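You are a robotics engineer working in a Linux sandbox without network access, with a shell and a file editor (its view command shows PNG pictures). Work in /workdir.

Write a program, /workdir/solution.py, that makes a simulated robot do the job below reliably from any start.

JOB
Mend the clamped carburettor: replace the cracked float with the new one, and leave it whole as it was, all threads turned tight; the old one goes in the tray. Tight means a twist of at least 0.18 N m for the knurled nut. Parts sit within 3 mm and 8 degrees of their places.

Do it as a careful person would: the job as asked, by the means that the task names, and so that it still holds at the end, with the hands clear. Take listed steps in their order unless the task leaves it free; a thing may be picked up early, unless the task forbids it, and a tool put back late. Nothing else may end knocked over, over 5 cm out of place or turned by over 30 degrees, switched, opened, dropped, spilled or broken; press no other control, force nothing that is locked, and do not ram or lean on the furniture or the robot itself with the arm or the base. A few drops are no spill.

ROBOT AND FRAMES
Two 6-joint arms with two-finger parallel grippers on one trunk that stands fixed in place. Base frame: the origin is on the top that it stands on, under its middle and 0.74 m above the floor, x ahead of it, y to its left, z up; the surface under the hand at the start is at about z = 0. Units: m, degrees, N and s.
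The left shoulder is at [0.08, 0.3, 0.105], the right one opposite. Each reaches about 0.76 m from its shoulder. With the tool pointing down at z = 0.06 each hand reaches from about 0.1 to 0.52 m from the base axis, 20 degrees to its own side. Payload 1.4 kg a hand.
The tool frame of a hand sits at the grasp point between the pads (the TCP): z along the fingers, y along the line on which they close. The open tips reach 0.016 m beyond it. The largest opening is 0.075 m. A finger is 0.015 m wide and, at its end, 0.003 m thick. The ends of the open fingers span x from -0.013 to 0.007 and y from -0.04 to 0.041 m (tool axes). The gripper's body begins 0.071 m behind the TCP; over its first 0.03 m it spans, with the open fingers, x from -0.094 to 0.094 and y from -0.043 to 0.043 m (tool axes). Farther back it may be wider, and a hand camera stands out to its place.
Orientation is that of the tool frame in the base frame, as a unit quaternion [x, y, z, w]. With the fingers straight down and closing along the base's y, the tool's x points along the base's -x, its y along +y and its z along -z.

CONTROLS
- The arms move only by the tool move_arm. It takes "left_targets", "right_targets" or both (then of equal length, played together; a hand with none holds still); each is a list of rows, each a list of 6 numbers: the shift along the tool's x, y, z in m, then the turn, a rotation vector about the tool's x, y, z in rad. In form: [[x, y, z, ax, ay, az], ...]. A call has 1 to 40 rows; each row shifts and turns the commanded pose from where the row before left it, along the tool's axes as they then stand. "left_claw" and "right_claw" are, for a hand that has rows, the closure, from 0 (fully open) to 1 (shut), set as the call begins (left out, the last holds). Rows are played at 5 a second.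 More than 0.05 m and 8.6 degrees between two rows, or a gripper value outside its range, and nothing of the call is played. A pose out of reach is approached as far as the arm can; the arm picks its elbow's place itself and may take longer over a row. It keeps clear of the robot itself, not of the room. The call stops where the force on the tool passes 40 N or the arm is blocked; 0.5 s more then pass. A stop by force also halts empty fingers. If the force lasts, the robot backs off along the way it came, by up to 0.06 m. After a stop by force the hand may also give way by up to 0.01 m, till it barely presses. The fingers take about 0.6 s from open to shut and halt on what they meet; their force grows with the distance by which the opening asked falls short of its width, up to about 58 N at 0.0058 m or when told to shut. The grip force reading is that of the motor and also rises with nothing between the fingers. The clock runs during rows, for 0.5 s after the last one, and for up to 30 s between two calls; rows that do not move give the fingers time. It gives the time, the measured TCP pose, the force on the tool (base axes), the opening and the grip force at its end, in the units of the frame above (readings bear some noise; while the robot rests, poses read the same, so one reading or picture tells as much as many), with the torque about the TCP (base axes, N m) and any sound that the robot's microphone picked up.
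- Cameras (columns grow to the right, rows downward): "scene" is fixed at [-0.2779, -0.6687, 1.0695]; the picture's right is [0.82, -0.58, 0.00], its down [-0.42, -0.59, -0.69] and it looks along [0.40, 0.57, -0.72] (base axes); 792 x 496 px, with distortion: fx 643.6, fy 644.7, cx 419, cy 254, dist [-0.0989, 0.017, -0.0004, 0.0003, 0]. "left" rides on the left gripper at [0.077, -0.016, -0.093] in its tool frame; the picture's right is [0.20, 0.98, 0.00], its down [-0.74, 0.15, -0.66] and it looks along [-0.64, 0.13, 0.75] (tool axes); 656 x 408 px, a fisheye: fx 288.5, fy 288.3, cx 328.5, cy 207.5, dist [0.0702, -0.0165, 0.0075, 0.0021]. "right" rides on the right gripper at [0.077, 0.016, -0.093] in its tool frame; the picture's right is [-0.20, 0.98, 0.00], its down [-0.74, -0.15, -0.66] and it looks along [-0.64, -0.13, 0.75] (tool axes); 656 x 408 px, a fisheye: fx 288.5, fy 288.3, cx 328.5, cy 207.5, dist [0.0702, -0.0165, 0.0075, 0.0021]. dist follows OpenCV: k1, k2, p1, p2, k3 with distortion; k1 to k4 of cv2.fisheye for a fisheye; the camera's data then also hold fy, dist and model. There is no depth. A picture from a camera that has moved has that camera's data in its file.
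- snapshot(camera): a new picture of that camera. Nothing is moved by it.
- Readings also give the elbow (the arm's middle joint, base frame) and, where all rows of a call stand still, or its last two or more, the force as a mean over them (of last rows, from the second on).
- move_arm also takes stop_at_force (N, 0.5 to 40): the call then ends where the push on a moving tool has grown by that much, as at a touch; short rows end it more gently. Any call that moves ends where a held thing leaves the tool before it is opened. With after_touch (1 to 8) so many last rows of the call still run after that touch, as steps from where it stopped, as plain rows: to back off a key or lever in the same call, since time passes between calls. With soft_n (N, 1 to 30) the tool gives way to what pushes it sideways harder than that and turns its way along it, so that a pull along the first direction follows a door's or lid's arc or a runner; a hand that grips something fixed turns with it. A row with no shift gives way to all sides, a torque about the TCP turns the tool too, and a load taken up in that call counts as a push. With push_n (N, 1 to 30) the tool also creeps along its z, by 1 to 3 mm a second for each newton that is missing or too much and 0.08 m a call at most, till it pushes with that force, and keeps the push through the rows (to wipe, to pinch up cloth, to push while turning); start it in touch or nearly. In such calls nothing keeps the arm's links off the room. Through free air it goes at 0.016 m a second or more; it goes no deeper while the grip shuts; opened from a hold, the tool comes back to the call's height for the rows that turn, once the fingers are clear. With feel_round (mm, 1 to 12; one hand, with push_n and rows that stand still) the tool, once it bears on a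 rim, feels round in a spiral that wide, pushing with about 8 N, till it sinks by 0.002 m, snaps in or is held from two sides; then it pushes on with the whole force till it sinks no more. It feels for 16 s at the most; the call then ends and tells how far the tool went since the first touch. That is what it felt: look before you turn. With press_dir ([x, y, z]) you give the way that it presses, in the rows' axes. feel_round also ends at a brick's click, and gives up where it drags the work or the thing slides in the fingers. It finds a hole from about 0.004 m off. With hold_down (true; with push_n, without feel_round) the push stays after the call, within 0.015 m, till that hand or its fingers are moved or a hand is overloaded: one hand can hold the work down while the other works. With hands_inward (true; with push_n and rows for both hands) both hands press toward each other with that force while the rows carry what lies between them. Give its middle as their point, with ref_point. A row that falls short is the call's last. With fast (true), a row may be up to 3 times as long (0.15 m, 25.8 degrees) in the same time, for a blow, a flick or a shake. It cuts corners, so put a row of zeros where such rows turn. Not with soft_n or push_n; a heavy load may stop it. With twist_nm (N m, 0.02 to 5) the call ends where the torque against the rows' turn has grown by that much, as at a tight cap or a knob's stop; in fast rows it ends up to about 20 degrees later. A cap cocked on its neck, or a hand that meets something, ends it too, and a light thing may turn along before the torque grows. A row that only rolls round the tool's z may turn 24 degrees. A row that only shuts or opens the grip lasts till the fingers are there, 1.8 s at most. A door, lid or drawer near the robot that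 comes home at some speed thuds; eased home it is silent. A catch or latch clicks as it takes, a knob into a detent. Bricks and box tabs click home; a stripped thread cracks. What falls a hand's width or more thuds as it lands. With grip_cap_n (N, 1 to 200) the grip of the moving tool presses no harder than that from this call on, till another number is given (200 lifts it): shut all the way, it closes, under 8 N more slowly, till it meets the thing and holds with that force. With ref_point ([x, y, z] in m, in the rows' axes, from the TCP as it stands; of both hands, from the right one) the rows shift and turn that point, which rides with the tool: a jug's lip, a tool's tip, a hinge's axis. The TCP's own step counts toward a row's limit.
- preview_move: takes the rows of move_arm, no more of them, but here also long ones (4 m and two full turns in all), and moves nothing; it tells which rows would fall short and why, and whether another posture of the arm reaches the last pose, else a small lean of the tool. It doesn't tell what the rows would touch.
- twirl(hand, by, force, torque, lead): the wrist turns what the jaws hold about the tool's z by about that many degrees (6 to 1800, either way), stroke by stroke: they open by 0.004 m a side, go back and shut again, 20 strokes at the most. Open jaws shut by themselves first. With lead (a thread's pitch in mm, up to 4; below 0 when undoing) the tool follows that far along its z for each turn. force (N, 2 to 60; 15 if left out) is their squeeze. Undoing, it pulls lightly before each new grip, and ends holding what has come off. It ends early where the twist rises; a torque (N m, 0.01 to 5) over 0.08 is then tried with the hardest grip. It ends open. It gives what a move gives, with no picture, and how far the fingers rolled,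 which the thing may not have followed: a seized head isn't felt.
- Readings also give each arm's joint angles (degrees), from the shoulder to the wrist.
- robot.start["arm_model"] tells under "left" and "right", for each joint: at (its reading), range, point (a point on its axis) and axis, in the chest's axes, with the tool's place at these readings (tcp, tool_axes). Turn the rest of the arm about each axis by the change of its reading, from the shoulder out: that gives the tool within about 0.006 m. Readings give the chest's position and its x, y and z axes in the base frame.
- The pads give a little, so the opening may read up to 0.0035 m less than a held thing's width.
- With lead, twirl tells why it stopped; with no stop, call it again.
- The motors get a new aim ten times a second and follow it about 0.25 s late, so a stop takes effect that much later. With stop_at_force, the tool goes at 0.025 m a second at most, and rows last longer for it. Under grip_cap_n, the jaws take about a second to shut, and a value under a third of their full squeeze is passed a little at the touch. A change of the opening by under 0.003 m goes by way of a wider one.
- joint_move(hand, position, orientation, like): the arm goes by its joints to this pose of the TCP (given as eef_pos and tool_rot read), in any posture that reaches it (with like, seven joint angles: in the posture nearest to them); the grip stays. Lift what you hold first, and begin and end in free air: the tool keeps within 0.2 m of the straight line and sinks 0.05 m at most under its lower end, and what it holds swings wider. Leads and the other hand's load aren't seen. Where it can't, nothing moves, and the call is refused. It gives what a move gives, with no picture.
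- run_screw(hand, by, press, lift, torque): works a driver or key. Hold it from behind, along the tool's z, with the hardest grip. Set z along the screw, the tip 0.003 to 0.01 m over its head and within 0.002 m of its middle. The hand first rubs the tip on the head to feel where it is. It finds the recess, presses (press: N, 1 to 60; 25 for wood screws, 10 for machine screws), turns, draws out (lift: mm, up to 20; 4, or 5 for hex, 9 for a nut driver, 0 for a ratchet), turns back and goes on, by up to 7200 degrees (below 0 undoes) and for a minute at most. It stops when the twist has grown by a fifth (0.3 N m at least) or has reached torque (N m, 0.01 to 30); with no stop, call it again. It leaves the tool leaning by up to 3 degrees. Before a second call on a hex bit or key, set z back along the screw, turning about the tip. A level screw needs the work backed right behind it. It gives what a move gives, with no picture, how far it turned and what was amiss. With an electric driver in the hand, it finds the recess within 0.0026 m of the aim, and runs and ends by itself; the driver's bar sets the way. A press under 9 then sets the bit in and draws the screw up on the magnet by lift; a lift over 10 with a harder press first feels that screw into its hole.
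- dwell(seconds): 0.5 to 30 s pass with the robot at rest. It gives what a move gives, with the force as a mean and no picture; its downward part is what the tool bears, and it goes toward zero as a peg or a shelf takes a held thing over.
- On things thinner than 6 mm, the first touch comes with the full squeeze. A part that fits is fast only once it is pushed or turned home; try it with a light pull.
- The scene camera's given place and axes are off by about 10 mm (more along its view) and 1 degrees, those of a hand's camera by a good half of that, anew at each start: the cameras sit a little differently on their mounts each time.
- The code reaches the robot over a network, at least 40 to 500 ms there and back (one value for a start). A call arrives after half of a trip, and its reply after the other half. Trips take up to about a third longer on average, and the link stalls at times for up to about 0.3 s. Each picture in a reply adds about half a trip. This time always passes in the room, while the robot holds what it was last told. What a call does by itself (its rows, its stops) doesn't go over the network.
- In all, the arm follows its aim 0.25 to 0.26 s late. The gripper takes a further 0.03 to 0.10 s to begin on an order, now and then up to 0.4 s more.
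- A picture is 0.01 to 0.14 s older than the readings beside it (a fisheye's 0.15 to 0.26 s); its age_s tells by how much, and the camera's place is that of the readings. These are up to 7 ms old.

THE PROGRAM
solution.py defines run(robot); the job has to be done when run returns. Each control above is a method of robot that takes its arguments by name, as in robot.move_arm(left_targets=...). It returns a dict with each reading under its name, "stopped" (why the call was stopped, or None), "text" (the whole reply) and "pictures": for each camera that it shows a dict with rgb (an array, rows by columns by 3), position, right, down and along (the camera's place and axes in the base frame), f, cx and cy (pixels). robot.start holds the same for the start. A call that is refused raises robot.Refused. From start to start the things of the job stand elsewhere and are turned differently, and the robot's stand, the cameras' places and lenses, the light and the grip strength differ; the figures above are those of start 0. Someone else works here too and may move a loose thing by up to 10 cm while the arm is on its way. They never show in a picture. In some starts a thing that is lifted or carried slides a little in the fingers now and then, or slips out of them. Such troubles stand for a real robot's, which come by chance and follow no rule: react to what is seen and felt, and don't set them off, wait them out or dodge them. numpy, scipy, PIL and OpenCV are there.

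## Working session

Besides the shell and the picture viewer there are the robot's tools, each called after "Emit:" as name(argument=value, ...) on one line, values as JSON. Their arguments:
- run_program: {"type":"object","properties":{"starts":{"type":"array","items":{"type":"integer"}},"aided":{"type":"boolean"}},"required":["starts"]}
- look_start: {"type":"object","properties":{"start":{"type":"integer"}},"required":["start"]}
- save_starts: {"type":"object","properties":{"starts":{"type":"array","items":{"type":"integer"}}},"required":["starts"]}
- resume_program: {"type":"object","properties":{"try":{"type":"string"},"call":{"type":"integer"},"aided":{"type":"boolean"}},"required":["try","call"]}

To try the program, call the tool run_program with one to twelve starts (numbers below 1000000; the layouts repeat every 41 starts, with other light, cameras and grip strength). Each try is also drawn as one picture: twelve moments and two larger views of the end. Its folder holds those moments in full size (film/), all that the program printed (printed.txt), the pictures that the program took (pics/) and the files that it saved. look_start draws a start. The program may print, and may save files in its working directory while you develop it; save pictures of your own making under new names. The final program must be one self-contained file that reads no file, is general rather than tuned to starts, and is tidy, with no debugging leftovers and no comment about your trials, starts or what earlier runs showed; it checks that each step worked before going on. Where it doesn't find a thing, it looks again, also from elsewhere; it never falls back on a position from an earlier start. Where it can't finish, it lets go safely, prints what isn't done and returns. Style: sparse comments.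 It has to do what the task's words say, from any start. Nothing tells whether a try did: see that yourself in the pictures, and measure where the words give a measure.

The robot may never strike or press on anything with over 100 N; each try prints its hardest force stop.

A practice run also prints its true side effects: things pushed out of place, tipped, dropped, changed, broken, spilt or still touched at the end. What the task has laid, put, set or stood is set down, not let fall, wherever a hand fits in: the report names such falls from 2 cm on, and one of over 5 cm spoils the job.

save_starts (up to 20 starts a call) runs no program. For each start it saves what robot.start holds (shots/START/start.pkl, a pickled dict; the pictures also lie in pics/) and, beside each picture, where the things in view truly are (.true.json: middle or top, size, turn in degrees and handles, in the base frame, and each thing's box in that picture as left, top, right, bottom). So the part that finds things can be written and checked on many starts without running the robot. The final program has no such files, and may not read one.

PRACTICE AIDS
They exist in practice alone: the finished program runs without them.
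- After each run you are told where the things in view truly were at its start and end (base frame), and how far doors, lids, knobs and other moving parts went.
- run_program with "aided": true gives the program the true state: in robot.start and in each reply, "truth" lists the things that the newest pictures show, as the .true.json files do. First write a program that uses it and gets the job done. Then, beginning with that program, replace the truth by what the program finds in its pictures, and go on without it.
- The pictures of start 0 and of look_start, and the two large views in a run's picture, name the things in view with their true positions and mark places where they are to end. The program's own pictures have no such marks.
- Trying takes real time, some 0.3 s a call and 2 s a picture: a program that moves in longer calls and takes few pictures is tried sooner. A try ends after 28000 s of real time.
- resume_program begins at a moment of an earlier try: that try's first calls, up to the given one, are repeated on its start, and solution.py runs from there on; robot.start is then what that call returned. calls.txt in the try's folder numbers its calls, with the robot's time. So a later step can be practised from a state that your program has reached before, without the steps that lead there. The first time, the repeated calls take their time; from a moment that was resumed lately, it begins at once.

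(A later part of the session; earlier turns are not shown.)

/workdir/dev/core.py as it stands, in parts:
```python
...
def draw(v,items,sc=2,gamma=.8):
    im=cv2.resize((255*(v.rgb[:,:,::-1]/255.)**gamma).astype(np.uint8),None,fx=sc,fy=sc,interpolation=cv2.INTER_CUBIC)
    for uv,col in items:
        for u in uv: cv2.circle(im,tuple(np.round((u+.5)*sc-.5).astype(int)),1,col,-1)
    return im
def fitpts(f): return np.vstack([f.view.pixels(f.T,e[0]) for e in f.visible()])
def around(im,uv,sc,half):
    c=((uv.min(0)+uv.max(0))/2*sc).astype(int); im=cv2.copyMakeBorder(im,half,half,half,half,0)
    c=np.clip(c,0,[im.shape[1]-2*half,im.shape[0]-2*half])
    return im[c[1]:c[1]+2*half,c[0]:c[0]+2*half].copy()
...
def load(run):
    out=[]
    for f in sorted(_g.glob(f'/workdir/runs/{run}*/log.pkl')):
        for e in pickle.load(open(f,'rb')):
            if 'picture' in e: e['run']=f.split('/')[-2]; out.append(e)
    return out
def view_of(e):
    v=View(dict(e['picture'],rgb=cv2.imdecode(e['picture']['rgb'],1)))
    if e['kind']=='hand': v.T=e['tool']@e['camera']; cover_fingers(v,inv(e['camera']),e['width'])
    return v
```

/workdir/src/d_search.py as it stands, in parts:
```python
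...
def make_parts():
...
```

Emit:
run_program(starts=[5,7], aided=true)

```text
start 5: the program ran to its end; ended at 464 s after 197 calls; force stops 0; side effects: none; picture: runs/015_start5/film.png
truly, at the start (base frame, m): clamped carburettor middle [0.129, -0.035, 0.053], turned -86.0 degrees; new float middle [0.243, 0.088, 0.011], turned -123.0 degrees; float cup middle [0.129, -0.035, 0.083], turned -86.0 degrees; knurled nut middle [0.129, -0.035, 0.107], turned -86.0 degrees; scrap top [0.214, -0.211, 0.004], turned -70.0 degrees; oily cotton waste middle [0.367, -0.284, 0.016]; choke knob middle [0.448, -0.368, 0.054], slid to 0.0 (shut 0.0, open 0.013); carburettor leaflet middle [0.417, 0.214, 0.133], turned -96.0 degrees; stripped carburettor middle [0.493, -0.358, 0.046], turned -70.0 degrees; throttle lever middle [0.47, -0.393, 0.047], turned to -0.0 degrees (shut 0.0, open 75.0); bowl screw middle [0.51, -0.239, 0.003], turned 72.0 degrees; sweet wrapper middle [0.233, 0.409, 0.0], its own corners [[0.211, 0.406, 0.0], [0.249, 0.395, 0.0], [0.255, 0.412, 0.0], [0.216, 0.424, 0.0]], 100% lying open; pebble middle [0.212, 0.397, 0.002], turned -40.0 degrees; plunger nut middle [0.528, -0.214, 0.006], turned -125.0 degrees; twin float middle [0.554, -0.251, 0.009], turned -67.0 degrees; bowl screw middle [0.56, -0.287, 0.003], turned 9.0 degrees
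truly, at the end (base frame, m): clamped carburettor middle [0.129, -0.035, 0.053], turned -86.0 degrees; new float middle [0.129, -0.036, 0.077], turned -62.0 degrees; float cup middle [0.129, -0.036, 0.083], turned -85.0 degrees; knurled nut middle [0.129, -0.035, 0.107], turned 84.0 degrees; cracked float middle [0.218, -0.212, 0.015], turned -133.0 degrees; scrap top [0.214, -0.211, 0.004], turned -70.0 degrees; big screwdriver middle [0.307, -0.511, 0.013], turned 33.0 degrees; tray middle [0.214, -0.211, 0.012], turned -70.0 degrees; oily cotton waste middle [0.367, -0.284, 0.016]; choke knob middle [0.448, -0.368, 0.054], slid to 0.0 (shut 0.0, open 0.013); carburettor leaflet middle [0.417, 0.214, 0.133], turned -96.0 degrees; fallen leaf middle [0.02, 0.58, 0.002], turned 153.0 degrees; throttle lever middle [0.47, -0.393, 0.047], turned to -0.0 degrees (shut 0.0, open 75.0); idle screw middle [0.483, -0.402, 0.079], turned to 180.0 degrees (shut 0.0, open 540.0); pilot jet middle [0.495, -0.365, 0.083], turned -70.0 degrees; stripped carburettor middle [0.493, -0.358, 0.046], turned -70.0 degrees
truly, parts that move: choke knob slides from 0 (shut) to 13 (open) mm: 0 at the start, 0 to 0 on the way, 0 at the end; throttle lever turns from 0 (shut) to 75 (open) degrees: -0 at the start, -0 to -0 on the way, -0 at the end; idle screw turns from 0 (shut) to 540 (open) degrees: 180 at the start, 180 to 180 on the way, 180 at the end
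oke 1 lift 4.754 sag 0.169 [0.8 1.8 0.6] [ 0.31 -0.07  0.03] [-3.95  2.65]
[151 356] shut nut 0.025
[152 359] stroke 1 lift 4.198 sag 0.815 [-1.1  1.8  0.4] [ 0.23 -0.08  0.04] [-2.07  2.15]
[154 365] shut nut 0.025
[155 369] stroke 1 lift 3.643 sag 0.165 [-0.4  1.2  0.1] [ 0.28 -0.08  0.08] [-3.15  2.25]
[157 374] shut nut 0.025
[158 378] stroke 1 lift 3.087 sag -0.275 [1.  1.5 0. ] [ 0.21 -0.05  0.07] [-2.37  2.05]
[160 383] shut nut 0.025
[161 387] stroke 1 lift 2.532 sag 0.37 [0.1 0.8 0.3] [ 0.3  -0.04  0.08] [-2.67  1.93]
[163 392] shut nut 0.025
[164 396] stroke 1 lift 1.976 sag 1.204 [-0.9  1.6  0.1] [ 0.23 -0.08  0.06] [-3.05  2.11]
[166 402] shut nut 0.025
[167 406] stroke 1 lift 1.42 sag -0.776 [ 0.6  1.4 -0.2] [ 0.32 -0.06  0.03] [-3.5   2.61]
[169 411] shut nut 0.025
[170 414] stroke 1 lift 0.865 sag 0.928 [0.6 1.3 0.8] [ 0.24 -0.06  0.06] [-1.69  1.6 ]
[172 420] shut nut 0.025
[173 424] stroke 1 lift 0.309 sag -1.269 [-0.2  1.5  0.1] [ 0.26 -0.04  0.1 ] [-3.29  2.31]
[175 429] shut nut 0.025
[176 430] REPLY move_arm stopped in row 3 (right hand): the torque grew by the amount asked; the commanded pose is now the measured one {}
[176 430] stroke 1 lift 0.0 sag 0.026 [-1.4  1.   3.8] [ 0.14 -0.12 -0.17] [-0.96 -0.36]
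[181 437]   truth new[129, -36, 66] float[129, -35, 66] knurl[129, -35, 99] crack[218, -212, 4] tray[214, -211, 0]
[181 437] carb fit 3 0.96 [1.   0.9  0.99] 368
[181 437] sight right moved [0.75 0.11 0.19] offsets [0.54 0.23 0.77 0.14 1.03 0.03]
[181 437] gauge nut 0.962 79 [-0.   -0.   -0.08]
[183 441] shut nut 0.025
[183 441] tighten 0.0 -0.11 0.06 -0.428
[184 442] tighten 6.0 0.18 0.06 2.487
[185 443] tighten 11.333 0.21 0.06 2.51
[186 445] tighten 15.667 0.34 0.06 3.179
[187 446] tighten 17.667 0.33 0.06 3.286
[188 448] tighten 19.667 0.37 0.06 3.579
[189 449] tighten 19.667 0.31 0.06 3.215
[190 450] tighten 21.667 0.45 0.06 3.57
[191 452] tighten 21.667 0.38 0.06 3.146
[192 453] tighten 21.667 0.32 0.06 3.011
The nut took a twist of 0.38 N m.
== checkpoint 7 call 194 t 455.6
===== check the work real 494
[196 458]   truth new[129, -36, 66] float[129, -36, 66] knurl[129, -35, 99] crack[218, -212, 4] tray[214, -211, 0]
[196 458] carb fit 3 0.93 [1.   0.8  0.99] 366
[196 458] sight right moved [0.83 0.33 0.21] offsets [ 0.25  0.29  0.64  0.14  0.75 -0.15]
[196 458] gauge cup 0.868 144 [-0.   -0.04  0.48]
[196 458] gauge nut 0.887 80 [ 0.    0.01 -0.22]
== checkpoint 8 call 197 t 464.1
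FINISHED

real 499.9929823875427 robot 464.1

start 7: the program ran to its end; ended at 275 s after 113 calls; force stops 0; side effects: none; picture: runs/015_start7/film.png
truly, at the start (base frame, m): clamped carburettor middle [0.225, 0.005, 0.053], turned -102.0 degrees; new float middle [0.289, 0.132, 0.011], turned 62.0 degrees; float cup middle [0.225, 0.005, 0.083], turned -102.0 degrees; knurled nut middle [0.225, 0.005, 0.107], turned -102.0 degrees; scrap top [0.175, -0.202, 0.004], turned -87.0 degrees; choke knob middle [0.448, -0.318, 0.054], slid to 0.0 (shut 0.0, open 0.013); pilot jet middle [0.495, -0.315, 0.083], turned -70.0 degrees; idle screw middle [0.483, -0.352, 0.079], turned to 180.0 degrees (shut 0.0, open 540.0); throttle lever middle [0.47, -0.343, 0.047], turned to -0.0 degrees (shut 0.0, open 75.0); oily cotton waste middle [0.367, -0.234, 0.016]; stripped carburettor middle [0.493, -0.308, 0.046], turned -70.0 degrees; carburettor leaflet middle [0.43, 0.22, 0.133], turned -90.0 degrees; bowl screw middle [0.51, -0.189, 0.003], turned 72.0 degrees; bowl screw middle [0.56, -0.237, 0.003], turned 9.0 degrees; twin float middle [0.554, -0.201, 0.009], turned -67.0 degrees; pebble middle [0.212, 0.447, 0.002], turned -40.0 degrees
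truly, at the end (base frame, m): clamped carburettor middle [0.225, 0.005, 0.053], turned -102.0 degrees; new float middle [0.289, 0.132, 0.011], turned 62.0 degrees; float cup middle [0.221, 0.22, 0.017], turned -75.0 degrees; knurled nut middle [0.137, 0.137, 0.008], turned -48.0 degrees; cracked float middle [0.164, -0.213, 0.015], turned -64.0 degrees; scrap top [0.168, -0.203, 0.004], turned -87.0 degrees; tray middle [0.168, -0.203, 0.012], turned -87.0 degrees; pebble middle [0.212, 0.447, 0.002], turned -40.0 degrees; sweet wrapper middle [0.233, 0.459, 0.0], its own corners [[0.211, 0.456, 0.0], [0.249, 0.445, 0.0], [0.255, 0.462, 0.0], [0.216, 0.474, 0.0]], 100% lying open; oily cotton waste middle [0.367, -0.234, 0.016]; big screwdriver middle [0.307, -0.461, 0.013], turned 33.0 degrees; choke knob middle [0.448, -0.318, 0.054], slid to 0.0 (shut 0.0, open 0.013); fallen leaf middle [0.02, 0.63, 0.002], turned 153.0 degrees; carburettor leaflet middle [0.43, 0.22, 0.133], turned -90.0 degrees; throttle lever middle [0.47, -0.343, 0.047], turned to -0.0 degrees (shut 0.0, open 75.0); pilot jet middle [0.495, -0.315, 0.083], turned -70.0 degrees
truly, parts that move: choke knob slides from 0 (shut) to 13 (open) mm: 0 at the start, 0 to 0 on the way, 0 at the end; idle screw turns from 0 (shut) to 540 (open) degrees: 180 at the start, 180 to 180 on the way, 180 at the end; throttle lever turns from 0 (shut) to 75 (open) degrees: -0 at the start, -0 to -0 on the way, -0 at the end
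n: the arm was held up.
[87 228]   truth new[289, 132, 0] float[221, 220, 0] knurl[137, 137, 0] crack[164, -213, 4] tray[168, -203, 0]
[87 228] spot cracked float 0.87 [0.74 0.59] 131 [ 158.67 -212.06    7.64]
[88 231] REPLY move_arm None {'right hand out of reach, approached as far as the arm can': "row 7 (row 7: the arm would meet the robot's body; short by 0.011 m and 0.0 degrees)"}
Trying again: the arm was held up.
[92 237]   truth new[289, 132, 0] float[221, 220, 0] knurl[137, 137, 0] crack[164, -213, 4] tray[168, -203, 0]
[92 237] spot cracked float 0.89 [0.68 0.76] 134 [ 156.92 -211.59   13.26]
[93 240] REPLY move_arm None {'right hand out of reach, approached as far as the arm can': "row 7 (row 7: the arm would meet the robot's body; short by 0.011 m and 0.0 degrees)"}
Trying again: the arm was held up.
[97 246]   truth new[289, 132, 0] float[221, 220, 0] knurl[137, 137, 0] crack[164, -213, 4] tray[168, -203, 0]
[97 246] spot cracked float 0.88 [0.69 0.59] 131 [ 158.95 -211.28    8.83]
[98 249] REPLY move_arm None {'right hand out of reach, approached as far as the arm can': "row 7 (row 7: the arm would meet the robot's body; short by 0.006 m and 0.0 degrees)"}
Trying again: the arm was held up.
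[102 255]   truth new[289, 132, 0] float[221, 220, 0] knurl[137, 137, 0] crack[164, -213, 4] tray[168, -203, 0]
[102 255] spot cracked float 0.87 [0.7  0.66] 131 [ 158.51 -211.44    8.59]
[103 258] REPLY move_arm None {'right hand out of reach, approached as far as the arm can': "row 7 (row 7: the arm would meet the robot's body; short by 0.01 m and 0.0 degrees)"}
Trying again: the arm was held up.
[107 264]   truth new[289, 132, 0] float[221, 220, 0] knurl[137, 137, 0] crack[164, -213, 4] tray[168, -203, 0]
[107 264] spot cracked float 0.87 [0.71 0.63] 132 [ 159.25 -211.57    7.96]
[108 266] REPLY move_arm None {'right hand out of reach, approached as far as the arm can': "row 7 (row 7: the arm would meet the robot's body; short by 0.011 m and 0.0 degrees)"}
Trying again: the arm was held up.
[112 272]   truth new[289, 132, 0] float[221, 220, 0] knurl[137, 137, 0] crack[164, -213, 4] tray[168, -203, 0]
[112 272] spot cracked float 0.87 [0.68 0.68] 132 [ 158.47 -211.5    10.08]
[113 275] REPLY move_arm None {'right hand out of reach, approached as far as the arm can': "row 7 (row 7: the arm would meet the robot's body; short by 0.01 m and 0.0 degrees)"}
Trying again: the arm was held up.
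GAVE UP too many tries went wrong
real 287.4312448501587 robot 275.3
```

```bash
cd /workdir; ls -d runs/* | tail -3; for d in $(ls -d runs/*|tail -2); do echo $d; grep -E "=====|Trying|GAVE|Trace|Error|real|twist|REPLY" $d/printed.txt | cut -c1-200; done
```

```text
runs/014_start0
runs/015_start5
runs/015_start7
runs/015_start5
===== find the carburettor real 0
===== unscrew the nut real 11
===== lift off the cup real 156
===== put the cracked float in the tray real 178
===== fit the new float real 207
Trying again: the new float has been moved.
Trying again: the new float has been moved.
===== fit the cup real 268
===== screw the nut tight real 315
[176 430] REPLY move_arm stopped in row 3 (right hand): the torque grew by the amount asked; the commanded pose is now the measured one {}
The nut took a twist of 0.38 N m.
===== check the work real 494
real 499.9929823875427 robot 464.1
runs/015_start7
===== find the carburettor real 0
===== unscrew the nut real 12
===== lift off the cup real 171
===== put the cracked float in the tray real 196
Trying again: the cracked float is not seen in the tray.
[83 222] REPLY move_arm None {'right hand out of reach, approached as far as the arm can': "row 7 (row 7: the arm would meet the robot's body; short by 0.01 m and 0.0 degrees)"}
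Trying again: the arm was held up.
[88 231] REPLY move_arm None {'right hand out of reach, approached as far as the arm can': "row 7 (row 7: the arm would meet the robot's body; short by 0.011 m and 0.0 degrees)"}
Trying again: the arm was held up.
[93 240] REPLY move_arm None {'right hand out of reach, approached as far as the arm can': "row 7 (row 7: the arm would meet the robot's body; short by 0.011 m and 0.0 degrees)"}
Trying again: the arm was held up.
[98 249] REPLY move_arm None {'right hand out of reach, approached as far as the arm can': "row 7 (row 7: the arm would meet the robot's body; short by 0.006 m and 0.0 degrees)"}
Trying again: the arm was held up.
[103 258] REPLY move_arm None {'right hand out of reach, approached as far as the arm can': "row 7 (row 7: the arm would meet the robot's body; short by 0.01 m and 0.0 degrees)"}
Trying again: the arm was held up.
[108 266] REPLY move_arm None {'right hand out of reach, approached as far as the arm can': "row 7 (row 7: the arm would meet the robot's body; short by 0.011 m and 0.0 degrees)"}
Trying again: the arm was held up.
[113 275] REPLY move_arm None {'right hand out of reach, approached as far as the arm can': "row 7 (row 7: the arm would meet the robot's body; short by 0.01 m and 0.0 degrees)"}
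Trying again: the arm was held up.
GAVE UP too many tries went wrong
real 287.4312448501587 robot 275.3
```

```bash
cd /workdir; grep -v -E "shut nut|carb fit" runs/015_start7/printed.txt | cut -c1-170 | head -95; echo; grep -v -E "shut nut|carb fit|stroke" runs/015_start5/printed.txt | cut -c1-150 | sed -n 8,125p
```

```text
[0 0] camera left 0.955 [-7.64 -0.86  0.22 -2.54 -0.85 11.31]
[0 0] camera right 0.976 [ 7.4   1.15 -6.5   1.63  2.06  4.47]
===== find the carburettor real 0
[0 0] leaflet 0.619 [0.33 0.21] -86.0
[0 0] tray 0.913 [ 0.18 -0.2 ] plates [(np.float32(0.71), array([0.23, 0.  ])), (np.float32(0.58), array([ 0.22, -0.05])), (np.float32(0.5), array([0.24, 0.03]))]
[3 8] leaflet 0.64 [0.34 0.22] -90.0
[3 8] tray 0.307 [0.26 0.06] plates [(np.float32(0.71), array([0.23, 0.  ])), (np.float32(0.62), array([ 0.22, -0.04])), (np.float32(0.47), array([0.24, 0.03]))]
[5 15]   truth new[289, 132, 0] float[225, 5, 66] knurl[225, 5, 99] tray[175, -202, 0]
[5 15] plate 0.799 [0.25 0.01] 75.0
[5 15] carb [0.22 0.01] 76.47 [-0.    0.02  0.15  0.54 -2.62  0.01]
[5 15] new float 0.995 [0.29 0.13]
== checkpoint 1 call 5 t 15.2
===== unscrew the nut real 12
[7 22]   truth new[289, 132, 0] float[225, 5, 66] knurl[225, 5, 99] tray[175, -202, 0]
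[7 22] sight left moved [-2.22  1.29 -0.26] offsets [ 0.79 -1.21  1.91 -0.83 -1.61  1.09]
[7 22] gauge nut 0.914 81 [ 0.   -0.   -0.22]
[10 29] stroke -1 lift -0.217 sag -2.164 [-1.  -0.7  1.7] [-0.36 -0.26 -0.06] [-5.02 -1.97]
[13 38] stroke -1 lift 0.338 sag 3.0 [-1.2 -0.8  0.8] [-0.32 -0.24 -0.06] [-6.54 -3.42]
[16 47] stroke -1 lift 0.894 sag 2.196 [-0.3 -1.6 -0.4] [-0.24 -0.13 -0.04] [-4.9  -2.19]
[19 56] stroke -1 lift 1.449 sag 1.467 [ 0.3 -2.3  1.1] [-0.19 -0.14 -0.07] [-5.5  -2.69]
[22 65] stroke -1 lift 2.005 sag -0.323 [-0.3 -1.  -0.2] [-0.23 -0.14 -0.06] [-4.67 -2.04]
[25 74] stroke -1 lift 2.56 sag -0.167 [-1.  -1.2  0.2] [-0.22 -0.17 -0.06] [-5.18 -2.63]
[28 83] stroke -1 lift 3.116 sag 1.081 [-0.4 -1.5  0.5] [-0.28 -0.2  -0.04] [-5.08 -2.32]
[31 92] stroke -1 lift 3.672 sag -0.653 [ 0.7 -1.2 -0.6] [-0.19 -0.12 -0.07] [-4.25 -1.57]
[34 100] stroke -1 lift 4.227 sag 0.117 [-0.6 -1.4 -0.1] [-0.25 -0.22 -0.09] [-5.16 -2.55]
[37 110] stroke -1 lift 4.783 sag 1.76 [-0.5 -1.4  0.2] [-0.25 -0.18 -0.1 ] [-3.86 -1.47]
[38 112] pull 0.235 [-2.2  2.2 -6.3]
[41 121] stroke -1 lift 5.338 sag -1.163 [ 0.1 -2.4 -0.6] [-0.15 -0.13 -0.03] [-5.95 -3.14]
[42 123] pull 0.538 [-2.2  2.3 -4.2]
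[45 132] stroke -1 lift 5.894 sag 1.449 [ 2.2 -2.1  1.7] [ 0.05  0.07 -0.01] [-3.46 -4.18]
[46 134] pull 7.908 [-0.4  0.7 -2.4]
[48 136]   truth new[289, 132, 0] float[225, 5, 66] knurl[224, 4, 130]T2 tray[175, -202, 0]
[48 136] grip nut [0.89] [-0.05 -0.07 19.15] [ 0.05 -0.07  3.75 -0.   -1.87  0.  ]
[48 136] sight left moved [3.88 0.63 1.35] offsets [-0.05 -1.54  2.08 -1.43 -2.06  0.47]
[48 136]   HELD ERR nut tool axes [ 0.89  0.23 -0.51]
[48 136] park nut [0.14 0.14] -63.464
[50 142]   truth new[289, 132, 0] float[225, 5, 66] knurl[137, 136, 133]T2 tray[175, -202, 0]
[50 142] grip nut [0.97] [-0.03 -0.07 19.27] [-0.02  0.   -0.12  0.01 -0.54  0.  ]
[50 142] bare 1.0 [ 4.1   8.11 10.56 19.83]
[51 147] lower -0.009 height -2.585 [-0.3 -0.8  6. ]
== checkpoint 2 call 53 t 149.1
===== lift off the cup real 171
[55 154]   truth new[289, 132, 0] float[225, 5, 66] knurl[137, 137, 0] tray[175, -202, 0]
[55 154] sight left moved [-0.65 -0.87 -2.6 ] offsets [-0.08 -0.12  0.87 -0.29 -2.52  0.32]
[55 154] gauge cup 0.858 148 [0.03 0.08 0.18]
[56 157] grasp cup miss [-2.06 -0.34 -3.77]
[57 159] shut cup 0.051
[59 163]   truth new[289, 132, 0] float[225, 5, 120] knurl[137, 137, 0] crack[226, 5, 66] tray[175, -202, 0]
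[59 163] grip cup [0.81 0.93] [-3.11  0.09 22.15] [ 1.97  0.09 -1.01 -6.62  7.51 -0.  ]
[59 163] sight left moved [-1.15  1.46  1.21] offsets [ 0.02 -0.89  1.64 -0.62 -2.38  0.46]
[59 163]   HELD ERR cup tool axes [-1.33 -0.06 -0.13]
[59 163] park cup [0.22 0.22] -26.622
[61 167]   truth new[289, 132, 0] float[228, 219, 134] knurl[137, 137, 0] crack[226, 5, 66] tray[175, -202, 0]
[61 167] grip cup [0.97 0.  ] [-4.65  0.31 19.6 ] [ 1.55  0.2   2.55 -0.23 -0.84 -0.  ]
[61 167] bare 1.0 [ 3.43  6.81  9.09 19.72]
[62 172] lower -0.009 height -3.376 [-0.3  0.1  6.2]
== checkpoint 3 call 64 t 174.5
===== put the cracked float in the tray real 196
[67 186]   truth new[289, 132, 0] float[221, 220, 0] knurl[137, 137, 0] crack[226, 5, 66] tray[175, -202, 0]
[67 186] plate 0.832 [0.22 0.04] 75.0
[67 186] sight right moved [  6.83 -14.67   2.36] offsets [-2.02  2.51 -3.35  5.44 -0.06 -1.69]
[67 186] gauge cracked float 0.818 110 [-0.46 -0.17  0.44]
[68 190] grasp cracked float miss [-0.17  1.26 -5.05]
[69 192] shut cracked float 0.04
[71 196]   truth new[289, 132, 0] float[221, 220, 0] knurl[137, 137, 0] crack[227, 6, 119] tray[175, -202, 0]
[71 196] grip cracked float [0.92 0.66] [-2.43 -0.11 18.61] [  3.3   -0.11   0.4    1.93 -33.75  -0.  ]
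[71 196] sight right moved [ 0.24 -1.53 -0.25] offsets [-2.08  2.5  -3.23  5.63  0.16 -1.61]
[71 196]   HELD ERR cracked float tool axes [-0.2   0.52  0.16]
[73 200]   truth new[289, 132, 0] float[221, 220, 0] knurl[137, 137, 0] crack[198, -181, 126] tray[175, -202, 0]
[73 200] grip cracked float [0.96 0.84] [-2.29 -0.11 18.44] [-0.13 -0.    0.18  0.26  0.11  0.  ]
[73 200] tray 0.708 0.86 164 [ 170.57 -200.52    6.33]
[75 205]   truth new[289, 132, 0] float[221, 220, 0] knurl[137, 137, 0] crack[175, -206, 61] tray[175, -202, 0]
[75 205] grip cracked float [0.88 0.82] [-2.4  -0.08 18.46] [ 0.1   0.03 -0.03  2.   -3.55 -0.  ]
[75 205] tray 0.75 0.502 211 [ 159.64 -205.43    6.95]
[76 209] lower -0.009 height 8.75 [-3.4  1.1 20.9]
[80 214]   truth new[289, 132, 0] float[221, 220, 0] knurl[137, 137, 0] crack[164, -213, 4] tray[168, -203, 0]
[80 214] tray 0.911 0.616 219 [ 158.55 -197.16    2.72]
[80 214] spot cracked float 0.8 [0.83 0.86] 159 [ 156.37 -208.69   15.66]
[80 214] spot cracked float 0.69 [0.16 0.29] 129 [ 200.34 -166.84   -1.76]
[80 214] spot cracked float 0.67 [0.19 0.25] 153 [ 201.77 -238.55   -4.67]
Trying again: the cracked float is not seen in the tray.
[82 219]   truth new[289, 132, 0] float[221, 220, 0] knurl[137, 137, 0] crack[164, -213, 4] tray[168, -203, 0]
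[82 219] spot cracked float 0.87 [0.67 0.68] 132 [ 158.65 -211.76   10.87]
[83 222] REPLY move_arm None {'right hand out of reach, approached as far as the arm can': "row 7 (row 7: the arm would meet the robot's body; short by 0.01 m and 0.0 deg
Trying again: the arm was held up.
[87 228]   truth new[289, 132, 0] float[221, 220, 0] knurl[137, 137, 0] crack[164, -213, 4] tray[168, -203, 0]
[87 228] spot cracked float 0.87 [0.74 0.59] 131 [ 158.67 -212.06    7.64]
[88 231] REPLY move_arm None {'right hand out of reach, approached as far as the arm can': "row 7 (row 7: the arm would meet the robot's body; short by 0.011 m and 0.0 de
Trying again: the arm was held up.
[92 237]   truth new[289, 132, 0] float[221, 220, 0] knurl[137, 137, 0] crack[164, -213, 4] tray[168, -203, 0]
[92 237] spot cracked float 0.89 [0.68 0.76] 134 [ 156.92 -211.59   13.26]
[93 240] REPLY move_arm None {'right hand out of reach, approached as far as the arm can': "row 7 (row 7: the arm would meet the robot's body; short by 0.011 m and 0.0 de
Trying again: the arm was held up.
[97 246]   truth new[289, 132, 0] float[221, 220, 0] knurl[137, 137, 0] crack[164, -213, 4] tray[168, -203, 0]
[97 246] spot cracked float 0.88 [0.69 0.59] 131 [ 158.95 -211.28    8.83]

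[5 15]   truth new[243, 88, 0] float[129, -35, 66] knurl[129, -35, 99] tray[214, -211, 0]
[5 15] plate 0.718 [ 0.12 -0.03] 97.5
[5 15] carb [ 0.13 -0.04] 93.419 [0.   0.41 0.41 0.39 0.51 0.01]
[5 15] new float 0.856 [0.24 0.08]
== checkpoint 1 call 5 t 14.7
===== unscrew the nut real 11
[7 20]   truth new[243, 88, 0] float[129, -35, 66] knurl[129, -35, 99] tray[214, -211, 0]
[7 20] sight right moved [ 0.11 -1.55  1.52] offsets [-0.47 -0.39  0.94  0.05  0.02 -0.69]
[7 20] gauge nut 0.838 80 [ 0.    0.   -0.05]
[38 103] pull 0.046 [ 1.2 -2.4 -9.4]
[42 113] pull 0.452 [  0.6  -2.1 -10.1]
[46 123] pull 9.513 [ 0.3 -0.4 -0.8]
[48 125]   truth new[243, 88, 0] float[129, -35, 66] knurl[129, -37, 126]T2 tray[214, -211, 0]
[48 125] grip nut [0.95] [-2.25 -0.07 20.66] [ 2.25 -0.07  1.79  0.11  0.83  0.  ]
[48 125] sight right moved [-0.82  0.39 -1.6 ] offsets [ 0.29 -0.34  1.42 -0.49  0.94  0.34]
[48 125]   HELD ERR nut tool axes [ 0.69 -0.15 -0.67]
[48 125] park nut [ 0.28 -0.1 ] 42.301
[50 131]   truth new[243, 88, 0] float[129, -35, 66] knurl[283, -95, 130]T2 tray[214, -211, 0]
[50 131] grip nut [0.91] [-2.67  0.04 23.14] [ 0.42  0.11 -2.49 -0.14  1.48  0.  ]
[50 131] bare 1.0 [ 5.71 10.57 13.6  18.5 ]
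[51 135] lower -0.009 height -2.935 [-0.5 -0.4  4.6]
== checkpoint 2 call 53 t 136.8
===== lift off the cup real 156
[55 141]   truth new[243, 88, 0] float[129, -35, 66] knurl[282, -95, 0] tray[214, -211, 0]
[55 141] sight right moved [ 1.33  0.24 -0.01] offsets [-0.08  0.31  0.76  0.08  0.61 -0.23]
[55 141] gauge cup 0.837 147 [-0.    0.    0.16]
[56 143] grasp cup miss [-0.51 -0.91 -2.62]
[57 145] shut cup 0.051
[59 149]   truth new[243, 88, 0] float[129, -36, 115] knurl[282, -95, 0] crack[129, -35, 66] tray[214, -211, 0]
[59 149] grip cup [0.87 0.8 ] [-1.98 -0.14 23.47] [  0.89  -0.14  -1.     0.96 -11.99  -0.  ]
[59 149] sight right moved [-0.22  0.16  0.46] offsets [0.06 0.26 0.71 0.1  0.82 0.03]
[59 149]   HELD ERR cup tool axes [-1.41 -0.32  0.56]
[59 149] park cup [ 0.26 -0.36] -16.681
[61 154]   truth new[243, 88, 0] float[267, -362, 129]T2 knurl[282, -95, 0] tray[214, -211, 0]
[61 154] grip cup [0.8 1. ] [-2.14 -0.19 23.79] [ 0.15 -0.05 -0.32  0.24  5.84  0.  ]
[61 154] bare 0.984 [ 6.04 10.86 13.91 21.23]
[62 158] lower -0.009 height -4.929 [-0.5 -1.3  5.4]
== checkpoint 3 call 64 t 159.9
===== put the cracked float in the tray real 178
[66 166]   truth new[243, 88, 0] float[263, -359, 0] knurl[282, -95, 0] crack[129, -35, 66] tray[214, -211, 0]
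[66 166] sight right moved [-0.12 -0.64  0.19] offsets [-0.04 -0.01  0.95 -0.01  0.65 -0.07]
[66 166] gauge cracked float 0.861 108 [-0.09  0.28 -0.13]
[67 169] grasp cracked float miss [-0.01  1.83  0.77]
[68 171] shut cracked float 0.039
[70 174]   truth new[243, 88, 0] float[263, -359, 0] knurl[282, -95, 0] crack[129, -36, 113] tray[214, -211, 0]
[70 174] grip cracked float [0.87 0.73] [ 1.36 -0.22 25.27] [  0.59  -0.22  -0.52   2.47 -15.36   0.  ]
[70 174] sight right moved [ 0.2   0.55 -0.32] offsets [ 0.02  0.15  0.84 -0.02  0.78  0.  ]
[70 174]   HELD ERR cracked float tool axes [-1.42 -0.58 -0.08]
[72 178]   truth new[243, 88, 0] float[263, -359, 0] knurl[282, -95, 0] crack[218, -206, 129] tray[214, -211, 0]
[72 178] grip cracked float [0.95 0.85] [ 1.32 -0.03 25.33] [ 0.05  0.19 -0.06  1.73  0.19  0.  ]
[72 178] tray 0.912 0.68 172 [ 213.87 -217.22   -5.69]
[74 181]   truth new[243, 88, 0] float[263, -359, 0] knurl[282, -95, 0] crack[214, -215, 68] tray[214, -211, 0]
[74 181] grip cracked float [0.88 0.85] [ 1.32 -0.06 25.31] [-0.   -0.03  0.02  1.37  0.87 -0.  ]
[74 181] tray 0.792 0.711 187 [ 215.89 -216.     -5.62]
[75 184] lower -0.009 height -4.677 [0.2 0.4 5.5]
[79 188]   truth new[243, 88, 0] float[263, -359, 0] knurl[282, -95, 0] crack[218, -212, 4] tray[214, -211, 0]
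[79 188] tray 1.0 0.46 211 [ 213.57 -216.23   -7.91]
[79 188] spot cracked float 0.99 [0.9  0.83] 138 [ 214.43 -217.86    1.33]
== checkpoint 4 call 79 t 188.4
===== fit the new float real 207
[82 199]   truth new[243, 88, 0] float[263, -359, 0] knurl[282, -95, 0] crack[218, -212, 4] tray[214, -211, 0]
[82 199] plate 0.739 [ 0.12 -0.05] 97.5
[82 199] sight left moved [11.91  3.65  2.74] offsets [-0.58  2.95 -4.1   4.26  2.4  -2.92]
[84 203]   truth new[243, 88, 0] float[263, -359, 0] knurl[282, -95, 0] crack[218, -212, 4] tray[214, -211, 0]
[84 203] spot new float 1.0 [0.79 0.94] 115 [246.35  87.34   3.7 ]
[86 208]   truth new[243, 88, 0] float[263, -359, 0] knurl[282, -95, 0] crack[218, -212, 4] tray[214, -211, 0]
[86 208] spot new float 1.0 [0.4  0.34] 158 [244.6   79.01   0.87]
Trying again: the new float has been moved.
[88 214]   truth new[243, 88, 0] float[263, -359, 0] knurl[282, -95, 0] crack[218, -212, 4] tray[214, -211, 0]
[88 214] spot new float 1.0 [0.72 0.74] 115 [247.    88.66   2.18]
[90 219]   truth new[243, 88, 0] float[263, -359, 0] knurl[282, -95, 0] crack[218, -212, 4] tray[214, -211, 0]
[90 219] spot new float 1.0 [0.41 0.47] 159 [243.91  77.73   0.2 ]
Trying again: the new float has been moved.
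[92 224]   truth new[243, 88, 0] float[263, -359, 0] knurl[282, -95, 0] crack[218, -212, 4] tray[214, -211, 0]
[92 224] spot new float 1.0 [0.75 0.83] 115 [247.07  88.54   2.27]
[94 230]   truth new[243, 88, 0] float[263, -359, 0] knurl[282, -95, 0] crack[218, -212, 4] tray[214, -211, 0]
[94 230] spot new float 1.0 [0.91 0.65] 163 [246.78  82.81   5.49]
[95 232] grasp new float miss [ 0.05  1.2  -0.59]
[96 234] shut new float 0.039
[98 241]   truth new[131, -36, 123] float[263, -359, 0] knurl[282, -95, 0] crack[218, -212, 4] tray[214, -211, 0]
[98 241] grip new float [0.88 0.63] [-2.96  0.17 24.16] [  2.13   0.17  -1.54  -1.85 -13.8    0.  ]
[98 241] sight left moved [0.67 0.94 0.55] offsets [-0.67  2.74 -3.92  4.26  2.49 -2.99]
[98 241]   HELD ERR new float tool axes [-0.59 -0.05 -1.06]
[99 243] align [ 0.22 -1.17] 2.649
[100 245] align [ 0.42 -0.62] 1.208
[101 248] entry [ 0.5  -0.15 95.21] [-0.3 -1.2  0.7]
[102 250] seat [-0.19 -1.12 67.24] [ 1.  -0.3  5.6]
[106 254]   truth new[129, -34, 66] float[263, -359, 0] knurl[282, -95, 0] crack[218, -212, 4] tray[214, -211, 0]
[106 254] sight left moved [-0.24  0.07 -0.47] offsets [-0.68  2.42 -3.37  3.78  2.35 -3.11]
[106 254] gauge new float 0.776 107 [ 0.62 -0.1   0.32]
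== checkpoint 5 call 106 t 254.3
===== fit the cup real 268
[109 263]   truth new[129, -34, 66] float[263, -359, 0] knurl[282, -95, 0] crack[218, -212, 4] tray[214, -211, 0]
[109 263] spot cup 1.0 [0.86 1.  ] 133 [ 255.35 -362.85   -4.02]
[111 266]   truth new[129, -34, 66] float[263, -359, 0] knurl[282, -95, 0] crack[218, -212, 4] tray[214, -211, 0]
[111 266] spot cup 1.0 [0.88 1.  ] 180 [ 257.71 -362.76   -5.67]
[112 269] grasp cup miss [ 0.12  0.36 -0.48]
[113 271] shut cup 0.051
[115 277]   truth new[129, -34, 66] float[125, -37, 124] knurl[282, -95, 0] crack[218, -212, 4] tray[214, -211, 0]
[115 277] grip cup [0.74 0.87] [-0.24 -0.03 24.91] [ 0.26 -0.03 -0.4  -3.72  2.96  0.  ]
[115 277] sight right moved [-0.3  -0.39  0.31] offsets [-0.03  0.08  0.86  0.06  0.58 -0.21]
[115 277]   HELD ERR cup tool axes [-2.   -0.57  0.69]
[117 279]   truth new[129, -34, 66] float[127, -36, 95]T2 knurl[282, -95, 0] crack[218, -212, 4] tray[214, -211, 0]
[117 279] grip cup [0.59 0.74] [-0.62 -0.21 25.18] [ 0.38 -0.18 -0.27 -2.98 -3.64 -0.  ]
[117 279] sight right moved [ 0.12 -0.16 -0.01] offsets [ 0.02  0.18  0.77  0.19  0.72 -0.14]
[117 279]   HELD ERR cup tool axes [-1.95 -0.65  1.  ]
[118 281] align [-0.06  1.86] 1.487
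[119 283] align [ 1.19 -0.19] 1.311
[120 285] align [1.   0.01] 1.311
[121 288] entry [ 0.64  1.16 67.09] [-0.6 -0.7 -0.4]
[122 289] seat [ 0.24  1.72 64.39] [-0.1  0.2  2.5]
[126 293]   truth new[129, -36, 66] float[129, -36, 66] knurl[282, -95, 0] crack[218, -212, 4] tray[214, -211, 0]
[126 293] sight right moved [ 0.46  1.14 -0.23] offsets [ 0.09  0.18  0.77 -0.1   0.94  0.05]
[126 293] gauge cup 0.722 151 [ 0.   -0.03  0.21]
== checkpoint 6 call 126 t 293.1
===== screw the nut tight real 315
[128 296]   truth new[129, -36, 66] float[129, -36, 66] knurl[282, -95, 0] crack[218, -212, 4] tray[214, -211, 0]
[128 296] spot nut 0.99 [0.84] 50 [ 281.52 -101.36   -1.72]
```

View /workdir/runs/015_start7/film.png

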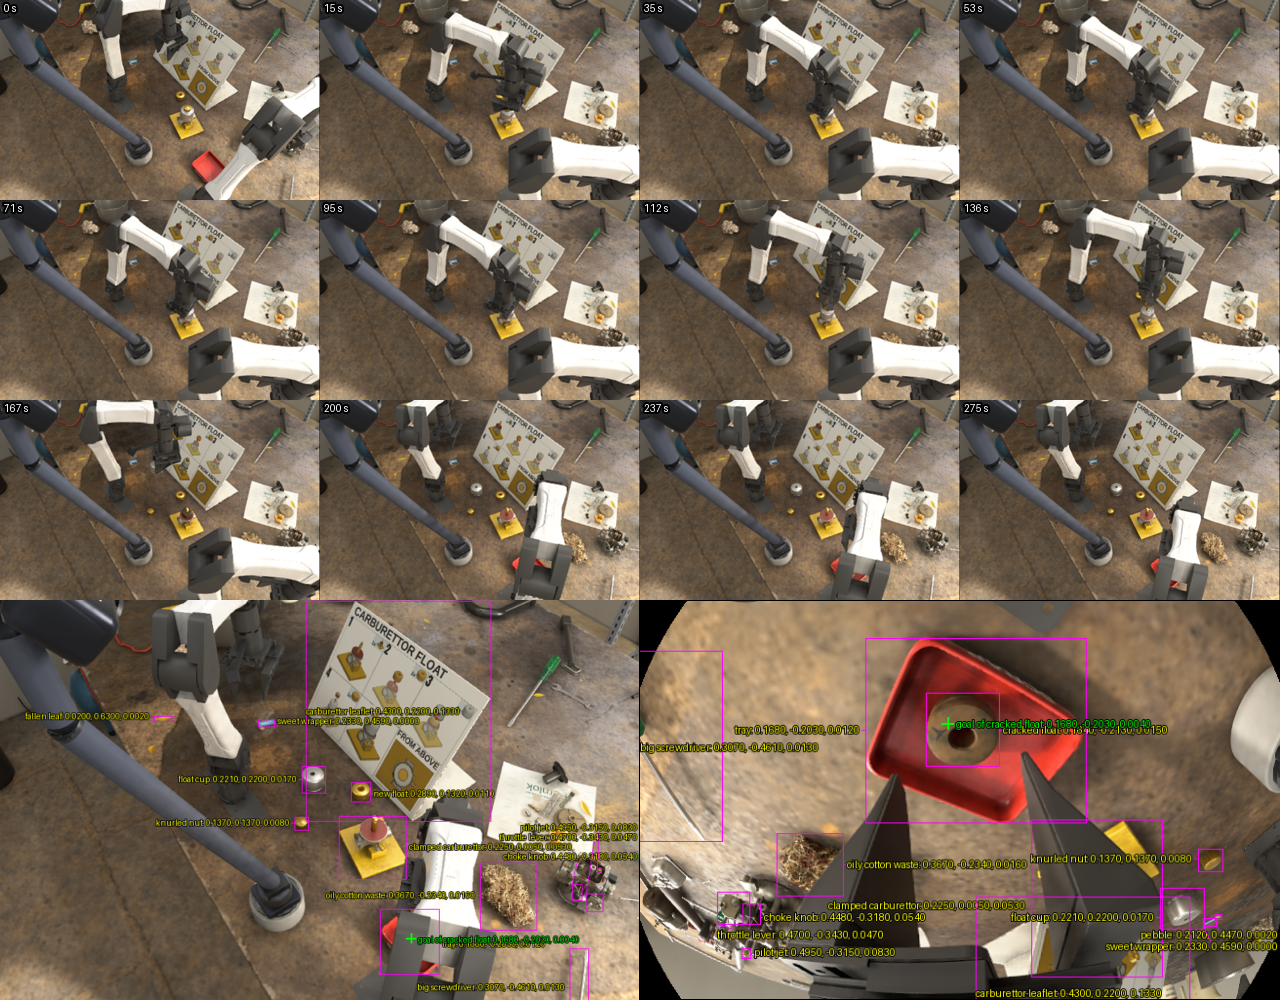

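```bash
cd /workdir/dev; cat > t10.py <<'E'
from st import *
import sys
P={p.name:p for p in make_parts()}
ims=[]
for e in load(sys.argv[1]):
    if e['kind']!='hand' or e['load']!=sys.argv[2]: continue
    v=view_of(e); p=P[e['load']]
    g=Fit(v,p.model,inv(e['camera'])@e['grip'],[4*MM,.5*MM,4*MM,.3*DEG,DEG,1e-4],9)
    uv=fitpts(g); print(e['run'],e['n'],np.array(g.shares),(e['camera']@g.T)[:3,3]*1000)
    ims.append(around(draw(v,[(uv,(0,255,0))],3),uv,3,250))
while len(ims)%3: ims.append(ims[0]*0)
cv2.imwrite('../pics/a.png',np.vstack([np.hstack(ims[i:i+3]) for i in range(0,min(len(ims),9),3)]))
E
python t10.py 015 cup
cat > t11.py <<'E'
from st import *
import sys,glob
for f in sorted(glob.glob('/workdir/runs/%s*/follows.pkl'%sys.argv[1])):
    print(f)
    for e in pickle.load(open(f,'rb')):
        if not e['ok']: continue
        st=np.diff(e['Q'],axis=0)
        print(e['n'],e['side'][0],len(st),'q',np.round(e['Q'][-1][1:4]/DEG),'last',st[-1][:5]/DEG,'lead',(e['led'][-1]-e['Q'][-1])[:5]/DEG,'err',(e['q']-e['Q'][-1])[:5]/DEG)
E
python t11.py 015_start7 | head -40
```

```text
015_start5 59 [0.87 0.8 ] [-1.98 -0.14 23.47]
015_start5 61 [0.8 1. ] [-2.14 -0.19 23.79]
015_start5 115 [0.74 0.87] [-0.24 -0.03 24.91]
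015_start5 117 [0.59 0.74] [-0.62 -0.21 25.18]
015_start7 59 [0.81 0.93] [-3.11  0.09 22.15]
015_start7 61 [0.77 1.  ] [-5.99  0.75 24.45]
/workdir/runs/015_start7/follows.pkl
1 l 11 q [-15. 112.  83.] last [ 0.  0. -0.  0.  0.] lead [ 0.  0. -0.  0.  0.] err [ 0.29  0.3  -0.31  0.02 -0.36]
2 r 12 q [-15. 112.  83.] last [-0.  0. -0.  0.  0.] lead [-0.  0. -0.  0.  0.] err [-0.09 -0.12 -0.69  0.7  -0.04]
4 l 22 q [19. 77. 84.] last [-0.  0. -0.  0.  0.] lead [-0.  0. -0.  0.  0.] err [ 0.08 -0.49  0.7  -0.37 -0.97]
6 l 18 q [13. 84. 82.] last [-0.  0. -0.  0. -0.] lead [-0.  0. -0.  0. -0.] err [-0.08  0.47  0.01 -0.16 -0.82]
8 l 7 q [14. 89. 77.] last [-0.1   0.09  0.69 -0.7  -0.03] lead [-0.55  0.85  1.15 -1.5  -0.4 ] err [ 0.06  0.05 -0.28 -0.08  0.12]
47 l 4 q [16. 80. 85.] last [-0.    0.08 -0.78  0.71 -0.  ] lead [-0.    0.77 -1.15  1.5  -0.  ] err [-0.05 -0.21  0.38 -0.17 -0.  ]
49 l 18 q [ -9. 106.  84.] last [ 0.  0. -0.  0.  0.] lead [ 0.  0. -0.  0.  0.] err [-0.14  0.21 -0.05 -0.02 -0.4 ]
54 l 15 q [25. 69. 86.] last [-0.    0.79  0.17  0.   -0.  ] lead [-0.    1.05  1.18  0.   -0.  ] err [-0.09 -0.13  0.37 -0.29 -0.46]
56 l 7 q [24. 82. 73.] last [-0.    0.06  1.23 -1.29  0.  ] lead [-0.    0.71  1.12 -1.48  0.  ] err [ 0.01  0.59  0.15 -0.03 -0.54]
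58 l 11 q [25. 70. 85.] last [-0.    0.15 -1.3   1.15  0.02] lead [-0.    1.04 -1.24  1.54  0.32] err [-0.15 -0.01 -0.48  0.16 -0.31]
60 l 10 q [-10. 107.  83.] last [-0.  0. -0.  0.  0.] lead [-0.  0. -0.  0.  0.] err [-0.05  0.41 -0.62  0.04  0.28]
65 l 22 q [-14. 110.  84.] last [ 0.  0. -0.  0.  0.] lead [ 0.  0. -0.  0.  0.] err [ 0.83  0.11  0.15 -0.52  1.12]
66 r 22 q [27. 66. 86.] last [-0.    0.76  0.17  0.   -0.  ] lead [-0.    1.05  1.12  0.   -0.  ] err [-0.12 -0.43  0.92  0.09 -0.98]
68 r 8 q [25. 82. 69.] last [-0.    0.03  0.98 -1.01  0.  ] lead [-0.    0.42  0.94 -1.5   0.  ] err [-0.03  1.06 -0.29 -0.02 -0.3 ]
70 r 11 q [26. 69. 81.] last [ 0.01  0.19 -1.37  1.18  0.03] lead [ 0.05  1.14 -1.15  1.5   0.43] err [-0.17 -0.3   0.23 -0.31 -0.48]
72 r 9 q [-14. 112.  77.] last [-0.  0. -0.  0.  0.] lead [-0.  0. -0.  0.  0.] err [ 0.18  0.86 -1.19  0.57  0.04]
74 r 14 q [-24. 133.  66.] last [ 0.    0.19  4.43 -4.62  0.  ] lead [ 0.    1.14  1.01 -1.49  0.  ] err [ 0.23  0.88 -0.28  0.61  0.09]
79 r 6 q [-24. 129.  71.] last [-0.64 -0.02 -3.05  2.51 -0.35] lead [-0.65 -0.22 -1.21  1.58 -1.3 ] err [-0.59  0.11  0.1  -0.26 -0.01]
81 r 14 q [-19. 116.  78.] last [-0.  0. -0.  0. -0.] lead [-0.  0. -0.  0. -0.] err [ 0.1   0.61  0.12 -0.03 -0.07]
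86 r 5 q [-19. 116.  78.] last [ 0.  0. -0.  0.  0.] lead [ 0.  0. -0.  0.  0.] err [ 0.09  0.55  0.04 -0.83  0.08]
91 r 5 q [-19. 116.  78.] last [ 0.  0. -0.  0.  0.] lead [ 0.  0. -0.  0.  0.] err [ 0.04  0.28  0.02 -0.53  0.07]
96 r 5 q [-19. 116.  78.] last [ 0.  0. -0.  0.  0.] lead [ 0.  0. -0.  0.  0.] err [-0.15  0.26  0.24 -0.51 -0.01]
101 r 6 q [-19. 116.  78.] last [ 0.  0. -0.  0.  0.] lead [ 0.  0. -0.  0.  0.] err [ 0.    0.21  0.15 -0.13 -0.  ]
106 r 5 q [-19. 116.  78.] last [ 0.  0. -0.  0.  0.] lead [ 0.  0. -0.  0.  0.] err [-0.13  0.24  0.69 -0.81  0.03]
111 r 5 q [-19. 116.  78.] last [ 0.  0. -0.  0.  0.] lead [ 0.  0. -0.  0.  0.] err [ 0.17 -0.14  0.47 -0.41  0.13]
```

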